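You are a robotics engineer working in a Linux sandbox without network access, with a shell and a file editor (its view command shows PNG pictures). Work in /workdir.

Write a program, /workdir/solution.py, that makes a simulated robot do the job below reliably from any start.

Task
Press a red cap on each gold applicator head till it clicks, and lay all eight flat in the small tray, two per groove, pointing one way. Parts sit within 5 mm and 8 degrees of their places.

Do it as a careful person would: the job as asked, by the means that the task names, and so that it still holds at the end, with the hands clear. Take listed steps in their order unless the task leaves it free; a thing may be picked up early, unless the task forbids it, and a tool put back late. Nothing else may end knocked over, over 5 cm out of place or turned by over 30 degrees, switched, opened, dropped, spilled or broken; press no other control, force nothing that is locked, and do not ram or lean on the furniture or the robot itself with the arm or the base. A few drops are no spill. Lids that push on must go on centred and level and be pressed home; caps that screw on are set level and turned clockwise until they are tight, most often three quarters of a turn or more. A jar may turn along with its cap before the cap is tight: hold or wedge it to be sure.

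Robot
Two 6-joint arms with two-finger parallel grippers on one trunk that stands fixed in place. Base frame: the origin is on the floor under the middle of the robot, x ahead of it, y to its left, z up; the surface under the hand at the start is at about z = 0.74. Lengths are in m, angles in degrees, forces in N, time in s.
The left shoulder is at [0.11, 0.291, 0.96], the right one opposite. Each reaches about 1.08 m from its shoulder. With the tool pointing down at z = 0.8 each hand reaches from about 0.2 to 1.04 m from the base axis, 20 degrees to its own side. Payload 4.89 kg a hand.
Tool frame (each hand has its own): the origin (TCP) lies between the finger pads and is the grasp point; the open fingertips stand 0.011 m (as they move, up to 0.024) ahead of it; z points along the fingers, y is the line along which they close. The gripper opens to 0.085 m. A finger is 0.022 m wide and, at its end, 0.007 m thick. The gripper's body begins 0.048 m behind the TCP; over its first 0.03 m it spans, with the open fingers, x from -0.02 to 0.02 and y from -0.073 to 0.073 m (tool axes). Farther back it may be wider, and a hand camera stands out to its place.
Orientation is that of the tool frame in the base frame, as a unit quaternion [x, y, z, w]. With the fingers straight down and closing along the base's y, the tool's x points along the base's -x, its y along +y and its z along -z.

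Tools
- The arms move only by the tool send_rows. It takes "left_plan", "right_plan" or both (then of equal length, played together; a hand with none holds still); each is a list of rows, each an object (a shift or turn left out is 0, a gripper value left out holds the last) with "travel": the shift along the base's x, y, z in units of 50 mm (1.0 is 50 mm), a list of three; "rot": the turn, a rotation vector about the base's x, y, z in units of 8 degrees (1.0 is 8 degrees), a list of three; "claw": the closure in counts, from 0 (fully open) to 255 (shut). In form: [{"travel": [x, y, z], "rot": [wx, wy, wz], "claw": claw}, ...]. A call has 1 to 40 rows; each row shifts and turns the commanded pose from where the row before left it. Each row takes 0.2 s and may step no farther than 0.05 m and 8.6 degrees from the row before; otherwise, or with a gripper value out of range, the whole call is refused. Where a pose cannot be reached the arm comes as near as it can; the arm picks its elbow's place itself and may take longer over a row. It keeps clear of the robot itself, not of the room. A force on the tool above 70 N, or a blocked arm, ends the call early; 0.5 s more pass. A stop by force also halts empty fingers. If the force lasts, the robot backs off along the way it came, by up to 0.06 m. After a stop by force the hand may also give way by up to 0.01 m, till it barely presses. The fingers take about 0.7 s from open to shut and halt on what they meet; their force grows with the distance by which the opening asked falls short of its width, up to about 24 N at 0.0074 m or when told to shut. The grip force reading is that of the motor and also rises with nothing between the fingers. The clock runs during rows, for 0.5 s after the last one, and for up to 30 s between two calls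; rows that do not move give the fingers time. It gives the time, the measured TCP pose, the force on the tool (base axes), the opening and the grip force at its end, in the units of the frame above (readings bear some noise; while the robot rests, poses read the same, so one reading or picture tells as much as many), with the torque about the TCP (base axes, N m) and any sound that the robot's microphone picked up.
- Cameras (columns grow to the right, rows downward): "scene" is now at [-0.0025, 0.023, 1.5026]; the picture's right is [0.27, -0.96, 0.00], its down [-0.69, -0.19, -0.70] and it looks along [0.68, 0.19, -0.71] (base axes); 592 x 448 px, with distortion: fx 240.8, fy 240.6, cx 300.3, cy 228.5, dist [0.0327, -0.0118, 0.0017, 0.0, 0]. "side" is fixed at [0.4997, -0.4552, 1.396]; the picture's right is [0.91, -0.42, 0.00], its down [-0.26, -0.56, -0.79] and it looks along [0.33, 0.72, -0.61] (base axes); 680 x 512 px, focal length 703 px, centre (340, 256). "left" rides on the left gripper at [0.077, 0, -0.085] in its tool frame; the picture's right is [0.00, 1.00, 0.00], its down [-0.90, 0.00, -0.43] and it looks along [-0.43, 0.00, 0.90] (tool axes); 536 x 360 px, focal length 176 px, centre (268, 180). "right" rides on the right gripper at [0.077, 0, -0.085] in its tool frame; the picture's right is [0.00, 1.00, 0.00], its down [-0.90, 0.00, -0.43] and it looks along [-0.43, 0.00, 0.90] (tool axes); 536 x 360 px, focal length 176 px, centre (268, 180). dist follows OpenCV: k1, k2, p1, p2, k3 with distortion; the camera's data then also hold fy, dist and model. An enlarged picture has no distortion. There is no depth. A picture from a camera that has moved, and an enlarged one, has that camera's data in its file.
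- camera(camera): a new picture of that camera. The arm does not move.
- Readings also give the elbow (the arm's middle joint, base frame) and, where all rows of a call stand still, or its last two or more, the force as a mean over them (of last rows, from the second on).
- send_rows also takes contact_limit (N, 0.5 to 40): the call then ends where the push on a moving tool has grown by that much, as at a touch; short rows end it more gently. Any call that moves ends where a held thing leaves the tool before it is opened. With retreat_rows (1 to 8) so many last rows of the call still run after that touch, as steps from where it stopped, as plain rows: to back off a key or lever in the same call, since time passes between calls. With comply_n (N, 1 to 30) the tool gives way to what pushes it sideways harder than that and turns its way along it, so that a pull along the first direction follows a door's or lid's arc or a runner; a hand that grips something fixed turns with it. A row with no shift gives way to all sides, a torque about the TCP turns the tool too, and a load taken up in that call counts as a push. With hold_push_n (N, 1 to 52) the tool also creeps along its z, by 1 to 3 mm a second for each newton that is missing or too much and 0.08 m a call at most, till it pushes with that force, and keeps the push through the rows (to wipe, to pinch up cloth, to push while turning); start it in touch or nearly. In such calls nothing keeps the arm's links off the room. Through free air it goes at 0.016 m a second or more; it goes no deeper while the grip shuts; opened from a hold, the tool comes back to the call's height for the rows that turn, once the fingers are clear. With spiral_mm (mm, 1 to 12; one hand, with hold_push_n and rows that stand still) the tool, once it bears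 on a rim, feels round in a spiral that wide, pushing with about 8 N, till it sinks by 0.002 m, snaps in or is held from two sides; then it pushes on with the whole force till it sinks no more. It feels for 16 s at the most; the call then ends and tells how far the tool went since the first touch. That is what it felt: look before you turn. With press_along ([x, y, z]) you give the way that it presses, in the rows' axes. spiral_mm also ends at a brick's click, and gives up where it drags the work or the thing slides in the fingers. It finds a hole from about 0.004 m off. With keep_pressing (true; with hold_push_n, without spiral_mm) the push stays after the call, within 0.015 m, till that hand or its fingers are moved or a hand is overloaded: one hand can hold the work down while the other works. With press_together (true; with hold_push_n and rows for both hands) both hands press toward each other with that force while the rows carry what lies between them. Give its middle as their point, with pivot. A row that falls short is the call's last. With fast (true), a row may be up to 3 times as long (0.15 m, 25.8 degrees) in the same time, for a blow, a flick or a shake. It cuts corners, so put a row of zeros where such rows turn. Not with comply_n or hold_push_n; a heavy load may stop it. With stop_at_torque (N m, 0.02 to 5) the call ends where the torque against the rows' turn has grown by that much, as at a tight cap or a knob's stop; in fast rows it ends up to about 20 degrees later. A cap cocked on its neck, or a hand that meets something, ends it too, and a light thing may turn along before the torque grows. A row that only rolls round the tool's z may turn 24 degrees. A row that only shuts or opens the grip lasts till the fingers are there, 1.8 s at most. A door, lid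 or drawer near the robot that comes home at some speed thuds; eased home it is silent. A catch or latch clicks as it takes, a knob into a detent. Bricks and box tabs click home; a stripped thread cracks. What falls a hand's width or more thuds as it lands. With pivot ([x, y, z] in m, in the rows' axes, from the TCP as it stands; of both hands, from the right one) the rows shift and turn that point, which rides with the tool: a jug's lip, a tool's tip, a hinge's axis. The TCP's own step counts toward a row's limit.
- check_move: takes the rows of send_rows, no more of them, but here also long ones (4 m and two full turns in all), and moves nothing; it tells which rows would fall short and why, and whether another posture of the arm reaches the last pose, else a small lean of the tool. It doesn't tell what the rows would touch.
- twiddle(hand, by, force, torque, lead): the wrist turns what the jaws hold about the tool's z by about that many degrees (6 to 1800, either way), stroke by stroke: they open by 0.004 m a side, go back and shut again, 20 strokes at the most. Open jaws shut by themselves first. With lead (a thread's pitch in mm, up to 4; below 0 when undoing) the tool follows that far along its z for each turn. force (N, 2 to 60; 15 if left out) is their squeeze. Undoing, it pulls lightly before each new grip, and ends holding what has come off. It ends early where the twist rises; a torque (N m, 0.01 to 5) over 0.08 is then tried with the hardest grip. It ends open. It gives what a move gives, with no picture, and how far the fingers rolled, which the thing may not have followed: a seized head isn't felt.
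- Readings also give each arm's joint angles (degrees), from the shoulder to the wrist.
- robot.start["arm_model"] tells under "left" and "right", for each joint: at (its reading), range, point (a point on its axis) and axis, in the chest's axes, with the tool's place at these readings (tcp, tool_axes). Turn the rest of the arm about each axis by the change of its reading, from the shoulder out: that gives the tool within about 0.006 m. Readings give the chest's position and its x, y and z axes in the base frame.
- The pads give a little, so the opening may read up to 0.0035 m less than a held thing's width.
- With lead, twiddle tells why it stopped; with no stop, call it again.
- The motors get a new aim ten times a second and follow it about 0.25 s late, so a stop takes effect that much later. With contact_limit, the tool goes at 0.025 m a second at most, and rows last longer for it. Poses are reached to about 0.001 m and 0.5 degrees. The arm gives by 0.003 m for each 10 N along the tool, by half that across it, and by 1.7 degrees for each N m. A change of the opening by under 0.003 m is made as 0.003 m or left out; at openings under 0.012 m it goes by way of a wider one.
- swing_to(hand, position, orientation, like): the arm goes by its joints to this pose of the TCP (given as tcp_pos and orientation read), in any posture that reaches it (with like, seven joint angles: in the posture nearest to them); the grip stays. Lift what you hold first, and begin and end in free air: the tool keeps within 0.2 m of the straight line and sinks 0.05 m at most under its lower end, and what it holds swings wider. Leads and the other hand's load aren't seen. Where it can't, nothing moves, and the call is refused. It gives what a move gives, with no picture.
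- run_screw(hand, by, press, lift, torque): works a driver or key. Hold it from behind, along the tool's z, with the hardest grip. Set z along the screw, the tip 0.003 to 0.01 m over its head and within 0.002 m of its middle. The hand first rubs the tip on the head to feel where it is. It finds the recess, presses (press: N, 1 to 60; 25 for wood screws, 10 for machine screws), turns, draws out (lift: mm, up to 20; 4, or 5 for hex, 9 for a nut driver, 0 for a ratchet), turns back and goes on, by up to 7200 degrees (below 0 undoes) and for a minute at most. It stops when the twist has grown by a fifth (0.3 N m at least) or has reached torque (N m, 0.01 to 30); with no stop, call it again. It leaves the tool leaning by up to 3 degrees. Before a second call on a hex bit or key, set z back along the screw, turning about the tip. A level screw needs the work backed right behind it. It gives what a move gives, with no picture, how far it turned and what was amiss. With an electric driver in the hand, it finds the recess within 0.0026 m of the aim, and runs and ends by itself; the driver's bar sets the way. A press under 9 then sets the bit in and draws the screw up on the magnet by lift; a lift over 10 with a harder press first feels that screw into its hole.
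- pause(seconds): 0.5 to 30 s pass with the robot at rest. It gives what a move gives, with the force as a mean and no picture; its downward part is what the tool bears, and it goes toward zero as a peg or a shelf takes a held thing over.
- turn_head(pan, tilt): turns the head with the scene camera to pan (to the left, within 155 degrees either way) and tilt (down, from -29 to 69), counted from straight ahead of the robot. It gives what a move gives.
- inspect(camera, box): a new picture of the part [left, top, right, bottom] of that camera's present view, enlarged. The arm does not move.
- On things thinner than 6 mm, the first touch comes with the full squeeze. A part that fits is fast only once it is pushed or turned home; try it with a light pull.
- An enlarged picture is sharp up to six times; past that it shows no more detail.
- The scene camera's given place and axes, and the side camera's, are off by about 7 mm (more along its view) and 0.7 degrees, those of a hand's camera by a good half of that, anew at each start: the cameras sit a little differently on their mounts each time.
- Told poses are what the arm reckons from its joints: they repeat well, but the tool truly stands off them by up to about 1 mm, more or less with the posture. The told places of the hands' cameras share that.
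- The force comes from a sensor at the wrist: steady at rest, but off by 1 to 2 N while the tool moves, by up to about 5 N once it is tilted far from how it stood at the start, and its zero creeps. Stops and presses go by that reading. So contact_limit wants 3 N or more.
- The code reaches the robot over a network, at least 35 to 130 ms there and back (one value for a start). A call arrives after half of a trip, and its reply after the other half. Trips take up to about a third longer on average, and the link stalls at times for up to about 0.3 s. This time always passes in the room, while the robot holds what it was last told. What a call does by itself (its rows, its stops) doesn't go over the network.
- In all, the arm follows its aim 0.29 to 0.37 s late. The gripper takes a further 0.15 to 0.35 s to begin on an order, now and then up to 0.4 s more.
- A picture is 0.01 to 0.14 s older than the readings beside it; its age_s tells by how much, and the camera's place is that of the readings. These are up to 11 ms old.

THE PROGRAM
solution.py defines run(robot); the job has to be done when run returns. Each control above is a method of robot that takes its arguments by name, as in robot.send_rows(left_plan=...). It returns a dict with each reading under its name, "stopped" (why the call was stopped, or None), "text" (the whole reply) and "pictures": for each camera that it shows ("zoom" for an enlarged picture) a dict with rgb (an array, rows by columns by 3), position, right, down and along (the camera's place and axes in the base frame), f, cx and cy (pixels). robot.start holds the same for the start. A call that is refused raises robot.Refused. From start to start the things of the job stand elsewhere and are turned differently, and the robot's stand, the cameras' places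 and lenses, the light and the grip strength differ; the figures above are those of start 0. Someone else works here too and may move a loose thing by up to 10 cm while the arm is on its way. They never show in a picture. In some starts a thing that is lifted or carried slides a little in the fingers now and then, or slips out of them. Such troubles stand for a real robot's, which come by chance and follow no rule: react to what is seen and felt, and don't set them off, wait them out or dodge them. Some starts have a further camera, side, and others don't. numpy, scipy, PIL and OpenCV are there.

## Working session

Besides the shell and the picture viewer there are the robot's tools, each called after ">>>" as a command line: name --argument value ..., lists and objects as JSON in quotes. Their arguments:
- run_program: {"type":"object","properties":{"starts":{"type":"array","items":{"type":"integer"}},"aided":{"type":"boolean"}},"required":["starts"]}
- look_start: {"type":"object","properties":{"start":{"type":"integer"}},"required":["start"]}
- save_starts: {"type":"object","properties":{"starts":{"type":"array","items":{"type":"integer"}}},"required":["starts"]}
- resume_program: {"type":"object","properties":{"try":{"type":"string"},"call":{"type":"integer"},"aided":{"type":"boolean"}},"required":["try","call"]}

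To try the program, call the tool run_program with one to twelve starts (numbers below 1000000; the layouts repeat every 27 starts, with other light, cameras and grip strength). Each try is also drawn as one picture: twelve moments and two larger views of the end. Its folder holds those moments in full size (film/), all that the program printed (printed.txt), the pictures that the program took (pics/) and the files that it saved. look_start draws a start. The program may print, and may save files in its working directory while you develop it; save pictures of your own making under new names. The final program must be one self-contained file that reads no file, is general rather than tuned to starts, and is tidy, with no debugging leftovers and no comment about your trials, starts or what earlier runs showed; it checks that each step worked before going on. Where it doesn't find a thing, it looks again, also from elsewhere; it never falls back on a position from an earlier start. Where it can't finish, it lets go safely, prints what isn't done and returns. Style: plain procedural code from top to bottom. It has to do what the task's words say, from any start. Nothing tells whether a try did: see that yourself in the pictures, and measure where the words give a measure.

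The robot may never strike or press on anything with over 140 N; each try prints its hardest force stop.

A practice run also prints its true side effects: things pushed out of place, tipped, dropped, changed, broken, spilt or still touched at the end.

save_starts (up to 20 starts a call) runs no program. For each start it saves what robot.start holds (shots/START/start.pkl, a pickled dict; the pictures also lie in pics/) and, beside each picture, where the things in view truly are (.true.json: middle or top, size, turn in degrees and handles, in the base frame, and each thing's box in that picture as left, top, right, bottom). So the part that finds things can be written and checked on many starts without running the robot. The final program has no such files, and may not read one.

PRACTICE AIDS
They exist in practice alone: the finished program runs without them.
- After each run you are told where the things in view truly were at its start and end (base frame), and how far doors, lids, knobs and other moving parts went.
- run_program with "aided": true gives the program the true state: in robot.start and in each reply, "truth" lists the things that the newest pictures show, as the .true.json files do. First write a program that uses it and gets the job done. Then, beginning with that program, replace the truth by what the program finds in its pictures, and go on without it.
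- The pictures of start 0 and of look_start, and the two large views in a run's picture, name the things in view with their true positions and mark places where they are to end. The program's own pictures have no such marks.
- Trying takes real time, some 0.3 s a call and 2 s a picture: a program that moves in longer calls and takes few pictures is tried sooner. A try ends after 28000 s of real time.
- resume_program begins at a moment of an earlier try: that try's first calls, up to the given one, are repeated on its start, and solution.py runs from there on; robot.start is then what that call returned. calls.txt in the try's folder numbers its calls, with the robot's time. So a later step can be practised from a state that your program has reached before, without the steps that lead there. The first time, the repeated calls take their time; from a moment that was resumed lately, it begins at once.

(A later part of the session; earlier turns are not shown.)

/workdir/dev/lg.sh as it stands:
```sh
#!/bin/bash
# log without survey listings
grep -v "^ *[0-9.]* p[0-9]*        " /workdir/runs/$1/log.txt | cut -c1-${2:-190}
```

View /workdir/a.png

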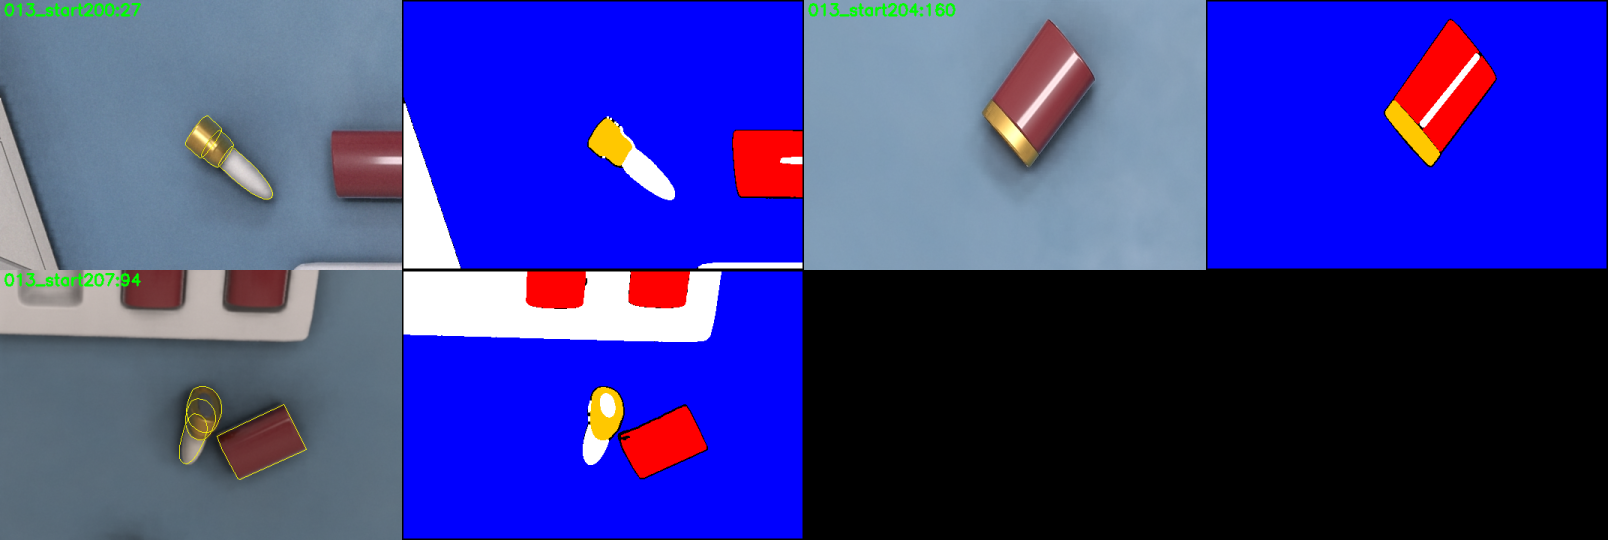

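>>> run_program --starts '[202,418,434,330,361,17,324,354,310,320,355,207]' --aided true

```text
start 202: the program ran to its end; ended at 1154 s after 491 calls; force stops 0; side effects: none; picture: runs/021_start202/film.png
truly, at the start (base frame, m): small grooved tray middle [0.796, 0.28, 0.747], turned -90.0 degrees; gold applicator head middle [0.632, 0.28, 0.747], turned -141.0 degrees; gold applicator head middle [0.739, 0.486, 0.747], turned 111.0 degrees; gold applicator head middle [0.642, 0.507, 0.747], turned -79.0 degrees; gold applicator head middle [0.742, 0.403, 0.747], turned 168.0 degrees; gold applicator head middle [0.65, 0.437, 0.747], turned 132.0 degrees; gold applicator head middle [0.816, 0.137, 0.747], turned -117.0 degrees; gold applicator head middle [0.934, 0.17, 0.747], turned -139.0 degrees; gold applicator head middle [0.959, 0.243, 0.747], turned 160.0 degrees; red cap middle [0.877, 0.307, 0.752], turned 0.0 degrees; red cap middle [0.877, 0.253, 0.752], turned 0.0 degrees; red cap middle [0.823, 0.308, 0.752], turned 0.0 degrees; red cap middle [0.823, 0.25, 0.752], turned 0.0 degrees; red cap middle [0.769, 0.309, 0.752], turned 0.0 degrees; red cap middle [0.769, 0.252, 0.752], turned 0.0 degrees; red cap middle [0.715, 0.307, 0.752], turned 0.0 degrees
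truly, at the end (base frame, m): small grooved tray middle [0.796, 0.283, 0.747], turned -89.0 degrees; gold applicator head middle [0.715, 0.257, 0.752], turned 1.0 degrees; gold applicator head middle [0.876, 0.315, 0.752], turned 1.0 degrees; gold applicator head middle [0.768, 0.313, 0.752], turned 1.0 degrees; gold applicator head middle [0.877, 0.261, 0.752], turned 1.0 degrees; gold applicator head middle [0.822, 0.314, 0.752], turned 1.0 degrees; gold applicator head middle [0.823, 0.261, 0.752], turned 1.0 degrees; gold applicator head middle [0.769, 0.258, 0.752], turned 1.0 degrees; gold applicator head middle [0.91, 0.27, 0.761], turned 159.0 degrees; red cap middle [0.876, 0.307, 0.752], turned 1.0 degrees; red cap middle [0.877, 0.254, 0.752], turned 1.0 degrees; red cap middle [0.822, 0.307, 0.752], turned 1.0 degrees; red cap middle [0.823, 0.254, 0.752], turned 1.0 degrees; red cap middle [0.768, 0.306, 0.752], turned 1.0 degrees; red cap middle [0.769, 0.251, 0.752], turned 1.0 degrees; red cap middle [0.737, 0.432, 0.749], turned 122.0 degrees
Hitch: the part slipped out of the fingers
Hitch: the part slipped out of the fingers
Hitch: the part slipped out of the fingers
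Hitch: the part slipped out of the fingers
Hitch: a head cannot be reached
Hitch: a head cannot be reached
Hitch: a head cannot be reached
Hitch: a head cannot be reached
Hitch: a head cannot be reached
Not done: 1 of the 8 capped heads are not in their places in the tray.

start 418: the program ran to its end; ended at 1135 s after 504 calls; force stops 0; side effects: none; picture: runs/021_start418/film.png
truly, at the start (base frame, m): small grooved tray middle [0.796, 0.28, 0.747], turned -90.0 degrees; gold applicator head middle [0.632, 0.28, 0.747], turned -141.0 degrees; gold applicator head middle [0.739, 0.486, 0.747], turned 111.0 degrees; gold applicator head middle [0.642, 0.507, 0.747], turned -79.0 degrees; gold applicator head middle [0.742, 0.403, 0.747], turned 168.0 degrees; gold applicator head middle [0.65, 0.437, 0.747], turned 132.0 degrees; gold applicator head middle [0.816, 0.137, 0.747], turned -117.0 degrees; gold applicator head middle [0.934, 0.17, 0.747], turned -139.0 degrees; gold applicator head middle [0.959, 0.243, 0.747], turned 160.0 degrees; red cap middle [0.877, 0.307, 0.752], turned 0.0 degrees; red cap middle [0.877, 0.253, 0.752], turned 0.0 degrees; red cap middle [0.823, 0.308, 0.752], turned 0.0 degrees; red cap middle [0.823, 0.25, 0.752], turned 0.0 degrees; red cap middle [0.769, 0.309, 0.752], turned 0.0 degrees; red cap middle [0.769, 0.252, 0.752], turned 0.0 degrees; red cap middle [0.715, 0.307, 0.752], turned 0.0 degrees
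truly, at the end (base frame, m): small grooved tray middle [0.796, 0.283, 0.747], turned -90.0 degrees; gold applicator head middle [0.715, 0.259, 0.752], turned 0.0 degrees; gold applicator head middle [0.877, 0.314, 0.752], turned 0.0 degrees; gold applicator head middle [0.769, 0.313, 0.752], turned 0.0 degrees; gold applicator head middle [0.877, 0.26, 0.752], turned 0.0 degrees; gold applicator head middle [0.823, 0.313, 0.752], turned 0.0 degrees; gold applicator head middle [0.823, 0.259, 0.752], turned 0.0 degrees; gold applicator head middle [0.769, 0.258, 0.752], turned 0.0 degrees; gold applicator head middle [0.715, 0.313, 0.752], turned 0.0 degrees; red cap middle [0.877, 0.306, 0.752], turned 0.0 degrees; red cap middle [0.877, 0.253, 0.752], turned 0.0 degrees; red cap middle [0.823, 0.306, 0.752], turned 0.0 degrees; red cap middle [0.823, 0.251, 0.752], turned 0.0 degrees; red cap middle [0.769, 0.306, 0.752], turned 0.0 degrees; red cap middle [0.769, 0.251, 0.752], turned 0.0 degrees; red cap middle [0.715, 0.306, 0.752], turned 0.0 degrees
Hitch: a pair is not where it was
Hitch: a head cannot be reached
Hitch: the part slipped out of the fingers
Hitch: the part slipped out of the fingers
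Hitch: the part slipped out of the fingers
Hitch: the grip on a head failed
Hitch: a head is not where it was
Hitch: a head is not in its cap
All eight heads are capped and lie in the tray.

start 434: the program ran to its end; ended at 994 s after 439 calls; force stops 0; side effects: none; picture: runs/021_start434/film.png
truly, at the start (base frame, m): small grooved tray middle [0.45, 0.165, 0.747], turned -89.0 degrees; gold applicator head middle [0.59, 0.291, 0.747], turned 20.0 degrees; gold applicator head middle [0.611, 0.166, 0.747], turned -61.0 degrees; gold applicator head middle [0.568, 0.368, 0.747], turned 13.0 degrees; gold applicator head middle [0.317, -0.064, 0.747], turned 76.0 degrees; gold applicator head middle [0.321, 0.05, 0.747], turned 110.0 degrees; gold applicator head middle [0.346, 0.326, 0.747], turned -132.0 degrees; gold applicator head middle [0.457, 0.365, 0.747], turned 40.0 degrees; gold applicator head middle [0.572, -0.064, 0.747], turned -101.0 degrees; red cap middle [0.53, 0.195, 0.752], turned 1.0 degrees; red cap middle [0.532, 0.14, 0.752], turned 1.0 degrees; red cap middle [0.476, 0.193, 0.752], turned 1.0 degrees; red cap middle [0.478, 0.136, 0.752], turned 1.0 degrees; red cap middle [0.422, 0.193, 0.752], turned 1.0 degrees; red cap middle [0.424, 0.137, 0.752], turned 1.0 degrees; red cap middle [0.368, 0.19, 0.752], turned 1.0 degrees
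truly, at the end (base frame, m): small grooved tray middle [0.45, 0.17, 0.747], turned -89.0 degrees; gold applicator head middle [0.476, 0.2, 0.752], turned 1.0 degrees; gold applicator head middle [0.369, 0.144, 0.752], turned 1.0 degrees; gold applicator head middle [0.423, 0.145, 0.752], turned 1.0 degrees; gold applicator head middle [0.477, 0.147, 0.752], turned 1.0 degrees; gold applicator head middle [0.422, 0.198, 0.752], turned 1.0 degrees; gold applicator head middle [0.368, 0.197, 0.752], turned 1.0 degrees; gold applicator head middle [0.53, 0.201, 0.752], turned 1.0 degrees; gold applicator head middle [0.531, 0.149, 0.752], turned 1.0 degrees; red cap middle [0.53, 0.194, 0.752], turned 1.0 degrees; red cap middle [0.531, 0.142, 0.752], turned 1.0 degrees; red cap middle [0.476, 0.193, 0.752], turned 1.0 degrees; red cap middle [0.477, 0.14, 0.752], turned 1.0 degrees; red cap middle [0.423, 0.138, 0.752], turned 1.0 degrees; red cap middle [0.422, 0.191, 0.752], turned 1.0 degrees; red cap middle [0.368, 0.19, 0.752], turned 1.0 degrees
Hitch: the part slipped out of the fingers
Hitch: the part slipped out of the fingers
Hitch: the part slipped out of the fingers
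Hitch: the part slipped out of the fingers
Hitch: the mouth of a cap does not show
All eight heads are capped and lie in the tray.

start 330: the program ran to its end; ended at 1049 s after 469 calls; force stops 0; side effects: none; picture: runs/021_start330/film.png
truly, at the start (base frame, m): small grooved tray middle [0.846, 0.23, 0.747], turned -90.0 degrees; gold applicator head middle [0.825, 0.426, 0.747], turned -33.0 degrees; gold applicator head middle [0.907, 0.394, 0.747], turned -36.0 degrees; gold applicator head middle [0.781, 0.492, 0.747], turned 66.0 degrees; gold applicator head middle [0.7, 0.083, 0.747], turned 83.0 degrees; gold applicator head middle [0.688, 0.343, 0.747], turned 135.0 degrees; gold applicator head middle [0.787, 0.084, 0.747], turned 143.0 degrees; gold applicator head middle [0.945, 0.049, 0.747], turned -84.0 degrees; gold applicator head middle [0.803, 0.019, 0.747], turned -80.0 degrees; red cap middle [0.927, 0.257, 0.752], turned 0.0 degrees; red cap middle [0.927, 0.203, 0.752], turned 0.0 degrees; red cap middle [0.873, 0.258, 0.752], turned 0.0 degrees; red cap middle [0.873, 0.2, 0.752], turned 0.0 degrees; red cap middle [0.819, 0.259, 0.752], turned 0.0 degrees; red cap middle [0.819, 0.202, 0.752], turned 0.0 degrees; red cap middle [0.765, 0.257, 0.752], turned 0.0 degrees
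truly, at the end (base frame, m): small grooved tray middle [0.846, 0.233, 0.747], turned -90.0 degrees; gold applicator head middle [0.927, 0.211, 0.752], turned 0.0 degrees; gold applicator head middle [0.927, 0.263, 0.752], turned 0.0 degrees; gold applicator head middle [0.873, 0.21, 0.752], turned 0.0 degrees; gold applicator head middle [0.765, 0.26, 0.752], turned 0.0 degrees; gold applicator head middle [0.873, 0.263, 0.752], turned 0.0 degrees; gold applicator head middle [0.819, 0.209, 0.752], turned 0.0 degrees; gold applicator head middle [0.765, 0.209, 0.752], turned 0.0 degrees; gold applicator head middle [0.819, 0.26, 0.752], turned 0.0 degrees; red cap middle [0.927, 0.256, 0.752], turned 0.0 degrees; red cap middle [0.927, 0.204, 0.752], turned 0.0 degrees; red cap middle [0.873, 0.256, 0.752], turned 0.0 degrees; red cap middle [0.873, 0.203, 0.752], turned 0.0 degrees; red cap middle [0.819, 0.253, 0.752], turned 0.0 degrees; red cap middle [0.819, 0.202, 0.752], turned 0.0 degrees; red cap middle [0.765, 0.253, 0.752], turned 0.0 degrees
Hitch: a pair is not where it was
Hitch: a cap is not where it was
Hitch: a head is not in its cap
Hitch: the part slipped out of the fingers
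Hitch: the part slipped out of the fingers
All eight heads are capped and lie in the tray.

start 361: the program ran to its end; ended at 1009 s after 483 calls; force stops 0; side effects: none; picture: runs/021_start361/film.png
truly, at the start (base frame, m): small grooved tray middle [0.781, 0.241, 0.747], turned -93.0 degrees; gold applicator head middle [0.828, 0.04, 0.747], turned -139.0 degrees; gold applicator head middle [0.588, 0.288, 0.747], turned 28.0 degrees; gold applicator head middle [0.604, 0.212, 0.747], turned 54.0 degrees; gold applicator head middle [0.683, 0.072, 0.747], turned -71.0 degrees; gold applicator head middle [0.852, 0.387, 0.747], turned 176.0 degrees; gold applicator head middle [0.836, 0.107, 0.747], turned -174.0 degrees; gold applicator head middle [0.614, 0.397, 0.747], turned -4.0 degrees; gold applicator head middle [0.833, -0.029, 0.747], turned -148.0 degrees; red cap middle [0.864, 0.264, 0.752], turned -3.0 degrees; red cap middle [0.861, 0.21, 0.752], turned -3.0 degrees; red cap middle [0.81, 0.267, 0.752], turned -3.0 degrees; red cap middle [0.806, 0.21, 0.752], turned -3.0 degrees; red cap middle [0.756, 0.271, 0.752], turned -3.0 degrees; red cap middle [0.753, 0.215, 0.752], turned -3.0 degrees; red cap middle [0.702, 0.272, 0.752], turned -3.0 degrees
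truly, at the end (base frame, m): small grooved tray middle [0.781, 0.241, 0.747], turned -93.0 degrees; gold applicator head middle [0.861, 0.214, 0.752], turned -3.0 degrees; gold applicator head middle [0.756, 0.271, 0.752], turned -3.0 degrees; gold applicator head middle [0.701, 0.275, 0.753], turned -3.0 degrees; gold applicator head middle [0.699, 0.222, 0.752], turned -3.0 degrees; gold applicator head middle [0.863, 0.265, 0.752], turned -3.0 degrees; gold applicator head middle [0.753, 0.219, 0.752], turned -3.0 degrees; gold applicator head middle [0.81, 0.268, 0.752], turned 177.0 degrees; gold applicator head middle [0.807, 0.216, 0.752], turned -3.0 degrees; red cap middle [0.863, 0.258, 0.752], turned -3.0 degrees; red cap middle [0.86, 0.207, 0.752], turned -3.0 degrees; red cap middle [0.809, 0.261, 0.752], turned -3.0 degrees; red cap middle [0.806, 0.209, 0.752], turned -3.0 degrees; red cap middle [0.755, 0.264, 0.752], turned -3.0 degrees; red cap middle [0.752, 0.212, 0.752], turned -3.0 degrees; red cap middle [0.701, 0.268, 0.753], turned -3.0 degrees
Hitch: a head is not where it was
Hitch: the part slipped out of the fingers
Hitch: the part slipped out of the fingers
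Hitch: the part slipped out of the fingers
Hitch: the part slipped out of the fingers
All eight heads are capped and lie in the tray.

start 17: the program ran to its end; ended at 1130 s after 534 calls; force stops 0; side effects: none; picture: runs/021_start17/film.png
truly, at the start (base frame, m): small grooved tray middle [0.846, 0.18, 0.747], turned -90.0 degrees; gold applicator head middle [0.688, 0.347, 0.747], turned -93.0 degrees; gold applicator head middle [0.815, 0.053, 0.747], turned 10.0 degrees; gold applicator head middle [0.694, 0.071, 0.747], turned -118.0 degrees; gold applicator head middle [0.687, 0.157, 0.747], turned 100.0 degrees; gold applicator head middle [0.79, 0.324, 0.747], turned 134.0 degrees; gold applicator head middle [0.955, 0.017, 0.747], turned 98.0 degrees; gold applicator head middle [1.006, 0.176, 0.747], turned -64.0 degrees; gold applicator head middle [1.014, 0.325, 0.747], turned 111.0 degrees; red cap middle [0.927, 0.207, 0.752], turned 0.0 degrees; red cap middle [0.927, 0.153, 0.752], turned 0.0 degrees; red cap middle [0.873, 0.208, 0.752], turned 0.0 degrees; red cap middle [0.873, 0.15, 0.752], turned 0.0 degrees; red cap middle [0.819, 0.209, 0.752], turned 0.0 degrees; red cap middle [0.819, 0.152, 0.752], turned 0.0 degrees; red cap middle [0.765, 0.207, 0.752], turned 0.0 degrees
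truly, at the end (base frame, m): small grooved tray middle [0.846, 0.183, 0.747], turned -90.0 degrees; gold applicator head middle [0.927, 0.214, 0.752], turned 0.0 degrees; gold applicator head middle [0.873, 0.16, 0.752], turned 0.0 degrees; gold applicator head middle [0.765, 0.212, 0.752], turned 0.0 degrees; gold applicator head middle [0.765, 0.16, 0.752], turned 0.0 degrees; gold applicator head middle [0.927, 0.161, 0.752], turned 0.0 degrees; gold applicator head middle [0.819, 0.159, 0.752], turned 0.0 degrees; gold applicator head middle [0.873, 0.213, 0.752], turned 0.0 degrees; gold applicator head middle [0.819, 0.211, 0.752], turned -180.0 degrees; red cap middle [0.927, 0.206, 0.752], turned 0.0 degrees; red cap middle [0.927, 0.154, 0.752], turned 0.0 degrees; red cap middle [0.873, 0.205, 0.752], turned 0.0 degrees; red cap middle [0.873, 0.153, 0.752], turned 0.0 degrees; red cap middle [0.819, 0.204, 0.752], turned 0.0 degrees; red cap middle [0.819, 0.152, 0.752], turned 0.0 degrees; red cap middle [0.765, 0.205, 0.752], turned 0.0 degrees
Hitch: the mouth of a cap does not show
Hitch: the part slipped out of the fingers
Hitch: the part slipped out of the fingers
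Hitch: a head cannot be reached
Hitch: the cap has been moved
Hitch: the part slipped out of the fingers
Hitch: the part did not go down into its groove
Hitch: the part slipped out of the fingers
All eight heads are capped and lie in the tray.

start 324: the program ran to its end; ended at 1053 s after 483 calls; force stops 0; side effects: none; picture: runs/021_start324/film.png
truly, at the start (base frame, m): small grooved tray middle [0.672, 0.23, 0.747], turned -89.0 degrees; gold applicator head middle [0.768, 0.378, 0.747], turned 66.0 degrees; gold applicator head middle [0.592, 0.114, 0.747], turned 163.0 degrees; gold applicator head middle [0.599, 0.386, 0.747], turned 157.0 degrees; gold applicator head middle [0.877, 0.15, 0.747], turned 109.0 degrees; gold applicator head middle [0.718, 0.045, 0.747], turned -5.0 degrees; gold applicator head middle [0.78, 0.118, 0.747], turned 180.0 degrees; gold applicator head middle [0.659, 0.082, 0.747], turned -168.0 degrees; gold applicator head middle [0.836, 0.36, 0.747], turned 169.0 degrees; red cap middle [0.752, 0.26, 0.752], turned 1.0 degrees; red cap middle [0.753, 0.205, 0.752], turned 1.0 degrees; red cap middle [0.698, 0.259, 0.752], turned 1.0 degrees; red cap middle [0.699, 0.201, 0.752], turned 1.0 degrees; red cap middle [0.644, 0.258, 0.752], turned 1.0 degrees; red cap middle [0.645, 0.202, 0.752], turned 1.0 degrees; red cap middle [0.59, 0.255, 0.752], turned 1.0 degrees
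truly, at the end (base frame, m): small grooved tray middle [0.672, 0.23, 0.747], turned -89.0 degrees; gold applicator head middle [0.752, 0.261, 0.752], turned 1.0 degrees; gold applicator head middle [0.644, 0.26, 0.752], turned 1.0 degrees; gold applicator head middle [0.698, 0.259, 0.752], turned 1.0 degrees; gold applicator head middle [0.753, 0.208, 0.752], turned 1.0 degrees; gold applicator head middle [0.591, 0.204, 0.752], turned 1.0 degrees; gold applicator head middle [0.59, 0.258, 0.752], turned 1.0 degrees; gold applicator head middle [0.645, 0.207, 0.752], turned 1.0 degrees; gold applicator head middle [0.699, 0.207, 0.752], turned -179.0 degrees; red cap middle [0.752, 0.254, 0.752], turned 1.0 degrees; red cap middle [0.753, 0.201, 0.752], turned 1.0 degrees; red cap middle [0.698, 0.252, 0.752], turned 1.0 degrees; red cap middle [0.699, 0.2, 0.752], turned 1.0 degrees; red cap middle [0.644, 0.253, 0.752], turned 1.0 degrees; red cap middle [0.645, 0.2, 0.752], turned 1.0 degrees; red cap middle [0.59, 0.251, 0.752], turned 1.0 degrees
Hitch: the part slipped out of the fingers
Hitch: the part slipped out of the fingers
Hitch: the part slipped out of the fingers
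Hitch: the tray is not where it was
Hitch: the part slipped out of the fingers
All eight heads are capped and lie in the tray.

start 354: the program ran to its end; ended at 1065 s after 463 calls; force stops 0; side effects: none; picture: runs/021_start354/film.png
truly, at the start (base frame, m): small grooved tray middle [0.716, 0.162, 0.747], turned -88.0 degrees; gold applicator head middle [0.626, 0.356, 0.747], turned 134.0 degrees; gold applicator head middle [0.571, -0.009, 0.747], turned 8.0 degrees; gold applicator head middle [0.594, 0.283, 0.747], turned 48.0 degrees; gold applicator head middle [0.754, 0.041, 0.747], turned 104.0 degrees; gold applicator head middle [0.727, 0.384, 0.747], turned -104.0 degrees; gold applicator head middle [0.736, -0.094, 0.747], turned 137.0 degrees; gold applicator head middle [0.81, 0.303, 0.747], turned -38.0 degrees; gold applicator head middle [0.842, -0.066, 0.747], turned 15.0 degrees; red cap middle [0.796, 0.193, 0.752], turned 2.0 degrees; red cap middle [0.798, 0.138, 0.752], turned 2.0 degrees; red cap middle [0.742, 0.191, 0.752], turned 2.0 degrees; red cap middle [0.745, 0.133, 0.752], turned 2.0 degrees; red cap middle [0.688, 0.19, 0.752], turned 2.0 degrees; red cap middle [0.69, 0.134, 0.752], turned 2.0 degrees; red cap middle [0.634, 0.186, 0.752], turned 2.0 degrees
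truly, at the end (base frame, m): small grooved tray middle [0.717, 0.161, 0.747], turned -88.0 degrees; gold applicator head middle [0.688, 0.19, 0.752], turned 2.0 degrees; gold applicator head middle [0.691, 0.136, 0.752], turned 2.0 degrees; gold applicator head middle [0.634, 0.187, 0.752], turned 2.0 degrees; gold applicator head middle [0.799, 0.141, 0.752], turned 2.0 degrees; gold applicator head middle [0.742, 0.192, 0.752], turned 2.0 degrees; gold applicator head middle [0.637, 0.134, 0.752], turned 2.0 degrees; gold applicator head middle [0.796, 0.194, 0.752], turned 2.0 degrees; gold applicator head middle [0.745, 0.14, 0.752], turned 2.0 degrees; red cap middle [0.797, 0.187, 0.752], turned 2.0 degrees; red cap middle [0.799, 0.134, 0.752], turned 2.0 degrees; red cap middle [0.743, 0.185, 0.752], turned 2.0 degrees; red cap middle [0.745, 0.133, 0.752], turned 2.0 degrees; red cap middle [0.689, 0.183, 0.752], turned 2.0 degrees; red cap middle [0.691, 0.129, 0.752], turned 2.0 degrees; red cap middle [0.635, 0.18, 0.752], turned 2.0 degrees
Hitch: a head cannot be reached
Hitch: the part slipped out of the fingers
Hitch: the part slipped out of the fingers
Hitch: a cap is not where it was
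Hitch: the part slipped out of the fingers
Hitch: the part slipped out of the fingers
All eight heads are capped and lie in the tray.

start 310: the program ran to its end; ended at 1026 s after 486 calls; force stops 0; side effects: none; picture: runs/021_start310/film.png
truly, at the start (base frame, m): small grooved tray middle [0.796, 0.28, 0.747], turned -90.0 degrees; gold applicator head middle [0.632, 0.28, 0.747], turned -141.0 degrees; gold applicator head middle [0.739, 0.486, 0.747], turned 111.0 degrees; gold applicator head middle [0.642, 0.507, 0.747], turned -79.0 degrees; gold applicator head middle [0.742, 0.403, 0.747], turned 168.0 degrees; gold applicator head middle [0.65, 0.437, 0.747], turned 132.0 degrees; gold applicator head middle [0.816, 0.137, 0.747], turned -117.0 degrees; gold applicator head middle [0.934, 0.17, 0.747], turned -139.0 degrees; gold applicator head middle [0.959, 0.243, 0.747], turned 160.0 degrees; red cap middle [0.877, 0.307, 0.752], turned 0.0 degrees; red cap middle [0.877, 0.253, 0.752], turned 0.0 degrees; red cap middle [0.823, 0.308, 0.752], turned 0.0 degrees; red cap middle [0.823, 0.25, 0.752], turned 0.0 degrees; red cap middle [0.769, 0.309, 0.752], turned 0.0 degrees; red cap middle [0.769, 0.252, 0.752], turned 0.0 degrees; red cap middle [0.715, 0.307, 0.752], turned 0.0 degrees
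truly, at the end (base frame, m): small grooved tray middle [0.796, 0.283, 0.747], turned -90.0 degrees; gold applicator head middle [0.715, 0.26, 0.752], turned 0.0 degrees; gold applicator head middle [0.877, 0.26, 0.752], turned 0.0 degrees; gold applicator head middle [0.769, 0.314, 0.752], turned 180.0 degrees; gold applicator head middle [0.715, 0.312, 0.752], turned 0.0 degrees; gold applicator head middle [0.823, 0.314, 0.752], turned 0.0 degrees; gold applicator head middle [0.823, 0.26, 0.752], turned 0.0 degrees; gold applicator head middle [0.769, 0.261, 0.752], turned 0.0 degrees; gold applicator head middle [0.877, 0.313, 0.752], turned 0.0 degrees; red cap middle [0.877, 0.306, 0.752], turned 180.0 degrees; red cap middle [0.877, 0.253, 0.752], turned 0.0 degrees; red cap middle [0.823, 0.307, 0.752], turned 0.0 degrees; red cap middle [0.823, 0.253, 0.752], turned 0.0 degrees; red cap middle [0.769, 0.307, 0.752], turned 0.0 degrees; red cap middle [0.769, 0.254, 0.752], turned 0.0 degrees; red cap middle [0.715, 0.305, 0.752], turned 0.0 degrees
Hitch: a head cannot be reached
Hitch: the part slipped out of the fingers
Hitch: the part slipped out of the fingers
Hitch: the part slipped out of the fingers
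Hitch: the part slipped out of the fingers
Hitch: a pair is not where it was
All eight heads are capped and lie in the tray.

start 320: the program ran to its end; ended at 1024 s after 507 calls; force stops 0; side effects: none; picture: runs/021_start320/film.png
truly, at the start (base frame, m): small grooved tray middle [0.646, 0.23, 0.747], turned -90.0 degrees; gold applicator head middle [0.496, 0.329, 0.747], turned -94.0 degrees; gold applicator head middle [0.819, 0.225, 0.747], turned 89.0 degrees; gold applicator head middle [0.733, 0.468, 0.747], turned 108.0 degrees; gold applicator head middle [0.775, 0.108, 0.747], turned 104.0 degrees; gold applicator head middle [0.805, 0.333, 0.747], turned 101.0 degrees; gold applicator head middle [0.757, 0.39, 0.747], turned -108.0 degrees; gold applicator head middle [0.505, 0.389, 0.747], turned -3.0 degrees; gold applicator head middle [0.621, 0.016, 0.747], turned -19.0 degrees; red cap middle [0.727, 0.257, 0.752], turned 0.0 degrees; red cap middle [0.727, 0.203, 0.752], turned 0.0 degrees; red cap middle [0.673, 0.258, 0.752], turned 0.0 degrees; red cap middle [0.673, 0.2, 0.752], turned 0.0 degrees; red cap middle [0.619, 0.259, 0.752], turned 0.0 degrees; red cap middle [0.619, 0.202, 0.752], turned 0.0 degrees; red cap middle [0.565, 0.257, 0.752], turned 0.0 degrees
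truly, at the end (base frame, m): small grooved tray middle [0.646, 0.231, 0.747], turned -90.0 degrees; gold applicator head middle [0.619, 0.262, 0.752], turned 0.0 degrees; gold applicator head middle [0.565, 0.261, 0.752], turned 0.0 degrees; gold applicator head middle [0.565, 0.208, 0.752], turned 0.0 degrees; gold applicator head middle [0.673, 0.209, 0.752], turned 0.0 degrees; gold applicator head middle [0.673, 0.261, 0.752], turned 0.0 degrees; gold applicator head middle [0.727, 0.262, 0.752], turned 0.0 degrees; gold applicator head middle [0.619, 0.209, 0.752], turned 0.0 degrees; gold applicator head middle [0.727, 0.209, 0.752], turned 0.0 degrees; red cap middle [0.727, 0.254, 0.752], turned 0.0 degrees; red cap middle [0.727, 0.201, 0.752], turned 0.0 degrees; red cap middle [0.673, 0.254, 0.752], turned 0.0 degrees; red cap middle [0.673, 0.201, 0.752], turned 0.0 degrees; red cap middle [0.619, 0.255, 0.752], turned 0.0 degrees; red cap middle [0.619, 0.201, 0.752], turned 0.0 degrees; red cap middle [0.565, 0.254, 0.752], turned 0.0 degrees
Hitch: the part slipped out of the fingers
Hitch: the part slipped out of the fingers
Hitch: the part slipped out of the fingers
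Hitch: the part slipped out of the fingers
Hitch: moving things aside has not helped
Hitch: a head cannot be reached
Hitch: a head is not where it was
All eight heads are capped and lie in the tray.

start 355: the program ran to its end; ended at 1133 s after 508 calls; force stops 0; side effects: none; picture: runs/021_start355/film.png
truly, at the start (base frame, m): small grooved tray middle [0.711, 0.152, 0.747], turned -92.0 degrees; gold applicator head middle [0.685, 0.392, 0.747], turned 99.0 degrees; gold applicator head middle [0.55, 0.059, 0.747], turned -14.0 degrees; gold applicator head middle [0.742, 0.285, 0.747], turned 79.0 degrees; gold applicator head middle [0.639, -0.029, 0.747], turned 132.0 degrees; gold applicator head middle [0.755, 0.394, 0.747], turned 127.0 degrees; gold applicator head middle [0.872, -0.008, 0.747], turned 90.0 degrees; gold applicator head middle [0.548, 0.209, 0.747], turned 76.0 degrees; gold applicator head middle [0.875, 0.215, 0.747], turned 165.0 degrees; red cap middle [0.793, 0.177, 0.752], turned -2.0 degrees; red cap middle [0.791, 0.123, 0.752], turned -2.0 degrees; red cap middle [0.739, 0.179, 0.752], turned -2.0 degrees; red cap middle [0.737, 0.122, 0.752], turned -2.0 degrees; red cap middle [0.685, 0.182, 0.752], turned -2.0 degrees; red cap middle [0.683, 0.126, 0.752], turned -2.0 degrees; red cap middle [0.631, 0.182, 0.752], turned -2.0 degrees
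truly, at the end (base frame, m): small grooved tray middle [0.711, 0.156, 0.747], turned -92.0 degrees; gold applicator head middle [0.629, 0.136, 0.752], turned -2.0 degrees; gold applicator head middle [0.683, 0.134, 0.752], turned -2.0 degrees; gold applicator head middle [0.793, 0.185, 0.752], turned -2.0 degrees; gold applicator head middle [0.791, 0.131, 0.752], turned -2.0 degrees; gold applicator head middle [0.739, 0.184, 0.752], turned -2.0 degrees; gold applicator head middle [0.737, 0.132, 0.752], turned -2.0 degrees; gold applicator head middle [0.685, 0.187, 0.752], turned -2.0 degrees; gold applicator head middle [0.631, 0.189, 0.752], turned -2.0 degrees; red cap middle [0.793, 0.178, 0.752], turned -2.0 degrees; red cap middle [0.791, 0.123, 0.752], turned -2.0 degrees; red cap middle [0.738, 0.177, 0.752], turned -2.0 degrees; red cap middle [0.737, 0.125, 0.752], turned -2.0 degrees; red cap middle [0.685, 0.18, 0.752], turned -2.0 degrees; red cap middle [0.683, 0.127, 0.752], turned -2.0 degrees; red cap middle [0.631, 0.182, 0.752], turned -2.0 degrees
Hitch: a head is not where it was
Hitch: a head cannot be reached
Hitch: the part slipped out of the fingers
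Hitch: the part slipped out of the fingers
Hitch: a head is not where it was
Hitch: the part slipped out of the fingers
Hitch: the part slipped out of the fingers
All eight heads are capped and lie in the tray.

start 207: the program ran to its end; ended at 978 s after 439 calls; force stops 0; side effects: none; picture: runs/021_start207/film.png
truly, at the start (base frame, m): small grooved tray middle [0.755, 0.162, 0.747], turned -92.0 degrees; gold applicator head middle [0.909, 0.149, 0.747], turned 164.0 degrees; gold applicator head middle [0.686, 0.028, 0.747], turned 92.0 degrees; gold applicator head middle [0.752, 0.388, 0.747], turned 90.0 degrees; gold applicator head middle [0.62, 0.026, 0.747], turned 63.0 degrees; gold applicator head middle [0.825, 0.289, 0.747], turned 80.0 degrees; gold applicator head middle [0.828, 0.012, 0.747], turned -19.0 degrees; gold applicator head middle [0.754, 0.316, 0.747], turned -126.0 degrees; gold applicator head middle [0.751, 0.031, 0.747], turned -4.0 degrees; red cap middle [0.837, 0.186, 0.752], turned -2.0 degrees; red cap middle [0.835, 0.132, 0.752], turned -2.0 degrees; red cap middle [0.783, 0.189, 0.752], turned -2.0 degrees; red cap middle [0.781, 0.131, 0.752], turned -2.0 degrees; red cap middle [0.729, 0.191, 0.752], turned -2.0 degrees; red cap middle [0.727, 0.135, 0.752], turned -2.0 degrees; red cap middle [0.675, 0.191, 0.752], turned -2.0 degrees
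truly, at the end (base frame, m): small grooved tray middle [0.757, 0.165, 0.747], turned -92.0 degrees; gold applicator head middle [0.677, 0.197, 0.752], turned -2.0 degrees; gold applicator head middle [0.729, 0.143, 0.752], turned -2.0 degrees; gold applicator head middle [0.785, 0.194, 0.752], turned -2.0 degrees; gold applicator head middle [0.675, 0.144, 0.752], turned -2.0 degrees; gold applicator head middle [0.839, 0.192, 0.752], turned -2.0 degrees; gold applicator head middle [0.783, 0.141, 0.752], turned -2.0 degrees; gold applicator head middle [0.731, 0.194, 0.752], turned -2.0 degrees; gold applicator head middle [0.837, 0.139, 0.752], turned -2.0 degrees; red cap middle [0.838, 0.185, 0.752], turned -2.0 degrees; red cap middle [0.837, 0.132, 0.752], turned -2.0 degrees; red cap middle [0.784, 0.187, 0.752], turned -2.0 degrees; red cap middle [0.783, 0.134, 0.752], turned -2.0 degrees; red cap middle [0.73, 0.187, 0.752], turned -2.0 degrees; red cap middle [0.729, 0.136, 0.752], turned -2.0 degrees; red cap middle [0.677, 0.19, 0.752], turned -2.0 degrees
Hitch: the tray is not where it was
Hitch: the part slipped out of the fingers
Hitch: the part slipped out of the fingers
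All eight heads are capped and lie in the tray.
```

```bash
cd /workdir/dev; grep -E "FAULT|!!|astray" ../runs/021_start202/log.txt | cut -c1-170 | tail -22; for r in 434 17 418 320 330; do echo == $r; ./lg.sh 021_start$r 200 | grep -B6 -E "!!.*(mouth|grip on|go down|has been moved|not in its cap)" | grep -v "descend\|gap asked" ; done
```

```text
 126.6 p027 FAULT drop cap at [892.4 431.9 784. ] 
 131.2 p027 !! in send : the part slipped out of the fingers
 261.5 p052 FAULT slide cap -6.4 -0.4 1.2
 347.3 p062 FAULT tray by 55
 408.6 p068 FAULT drop pair at [774.  419.4 766.6] 
 413.5 p068 !! in send : the part slipped out of the fingers
 504.4 p086 FAULT slide head -6.8 -0.1 6.5
 568.2 p091 FAULT drop pair at [787.4 210.6 784.1] over tray
 573.4 p091 !! in send : the part slipped out of the fingers
 598.3 p100 FAULT move pair by 8
 748.5 p116 FAULT move cap by 45
 843.8 p128 FAULT drop head at [900.4 279.8 782.2] over tray
 849.7 p128 !! in send : the part slipped out of the fingers
 886.6 p134 !! in move_aside : a head cannot be reached
 920.5 p140 !! in move_aside : a head cannot be reached
 956.3 p146 !! in move_aside : a head cannot be reached
 990.8 p152 !! in move_aside : a head cannot be reached
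1022.9 p158 !! in move_aside : a head cannot be reached
== 434
 692.8 p112   put cap[400.  36. 749.] yaw -172.1 up 1.00 out 0.0 err 0.25
 692.8 p112 CHECK_CAP cap[400.  36. 749.] yaw -172.1 up 1.00 out 0.0 err 0.25 table
 692.8 p112 FAULT move cap by 47
 696.6 p113   examine cap[399.2  37.8 749. ] yaw -172.1 up 1.00 out 0.0 err 0.13 table moved [40.3 25.2  0. ] 4.2   TRUE-est [ 0.8 -0.8 -0. ] dyaw 0.1 tilt 90 (est 90)
 696.6 p113 !! in check_cap : the mouth of a cap does not show
== 17
  73.9 p022   put cap[856. 324. 749.] yaw -90.0 up 1.00 out 0.0 err 0.33
  73.9 p022 CHECK_CAP cap[856. 324. 749.] yaw -90.0 up 1.00 out 0.0 err 0.33 table
  73.9 p022 FAULT move cap by 27
  77.3 p023   examine cap[855.1 324.4 749. ] yaw -90.0 up 1.00 out 0.0 err 0.11 table moved [ 22.4 -12.4   0. ] 23.6   TRUE-est [ 0.9 -0.4 -0. ] dyaw 0.0 tilt 90 (est 90)
  77.3 p023 !! in check_cap : the mouth of a cap does not show
--
 470.6 p104 INSERT head[1013.5  325.3  746.8] yaw 21.0 up 0.99 out 0.0 err 0.22 table
 474.3 p105   examine head[1014.8  326.3  746.8] yaw 21.5 up 0.99 out 0.0 err 0.10 table moved [1.3 1.  0. ] 0.5   TRUE-est [ 0.2 -0.3  0.2] dyaw 0.5 tilt 99 (est 99)
 474.3 p105   grasp cost 13.7 open 45.0 lean [ 1.8 -4.7] roll 20 room 2 q7 19.4
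 483.4 p106   hold head slide [ 1.6 -0.   0. ] turn [-0.  0. -0.] errs [0.24, 0.17]  TRUE-est [ 0.9 -1.5  0.6] dyaw -0.3 tilt 90 (est 90)
 483.4 p106 !! in insert : the cap has been moved
--
 609.2 p134   grasp cost 0.0 open 45.0 lean [ 0. -0.] roll -73 room 65 q7 -72.7
 619.9 p135   tray tray[844.9 182.2 740. ] yaw 0.3 up 1.00 out 0.0 err 0.13 moved [0.1 0.6 0. ] 0.03  TRUE-est [ 1.1 -0.2  7. ] dyaw -0.3 tilt 0 (est 90)
 619.9 p136   hold pair slide [ 0.6 -0.4  0. ] turn [-0.  0.  0.] errs [0.58, 0.45]  TRUE-est [ 0.9  2.  -0.1] dyaw -0.3 tilt 90 (est 90)
 624.0 p136 !! in lay : the part did not go down into its groove
== 418
 806.3 p134 MOVE_ASIDE head[727.5 286.3 767.2] yaw 4.5 up 0.00 out 0.0 err 0.27 astray
 815.3 p136   examine head[726.6 283.8 767. ] yaw 5.2 up 0.79 out 0.0 err 0.47 astray moved [-0.9 -2.5 -0.2] 128.1   TRUE-est [-16.6 -12.8  -9. ] dyaw -5.2 tilt 90 (est 92)
 815.3 p136   grasp cost 44.6 open 65.5 lean [-15.1   0.1] roll 105 room 84 q7 168.9
 826.8 p136 !! in take : the grip on a head failed
--
 975.4 p158 FAULT slide head -1.8 -1.0 -5.6
 979.6 p159   hold head slide [ 2.4 -0.7 -0. ] turn [-0.  0.  0.] errs [0.38, 0.09]  TRUE-est [-1.  -1.5  1.8] dyaw 0.1 tilt 84 (est 90)
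 979.6 p160   examine cap[748.9 422.4 750.2] yaw 169.8 up 1.00 out 0.0 err 0.05 table moved [-0.3  0.9  0. ] 0.0 mouth  TRUE-est [-0.9 -1.4 -1.2] dyaw 0.2 tilt 90 (est 90)
 989.5 p160 SQUEEZE pair[747.1 422.7 750.2] yaw 169.8 up 1.00 out 4.0 err inf table
 993.6 p161 !! in examine : a head is not in its cap
== 320
== 330
 467.2 p085 FAULT slide head -3.4 -1.7 -5.2
 475.8 p086   hold head slide [4.9 0.2 0. ] turn [-0.  0. -0.] errs [0.17, 0.08]  TRUE-est [-0.5  0.1  1.2] dyaw 0.3 tilt 85 (est 90)
 475.8 p087   examine cap[819.7 370.5 749.3] yaw -39.6 up 1.00 out 0.0 err 0.15 table moved [ 0.2 -0.2  0. ] 0.1 mouth  TRUE-est [-0.7 -0.5 -0.3] dyaw -0.4 tilt 90 (est 90)
 486.0 p087 SQUEEZE pair[821.4 369.  749.3] yaw -39.6 up 1.00 out 4.0 err inf table
 494.7 p088 !! in examine : a head is not in its cap
```

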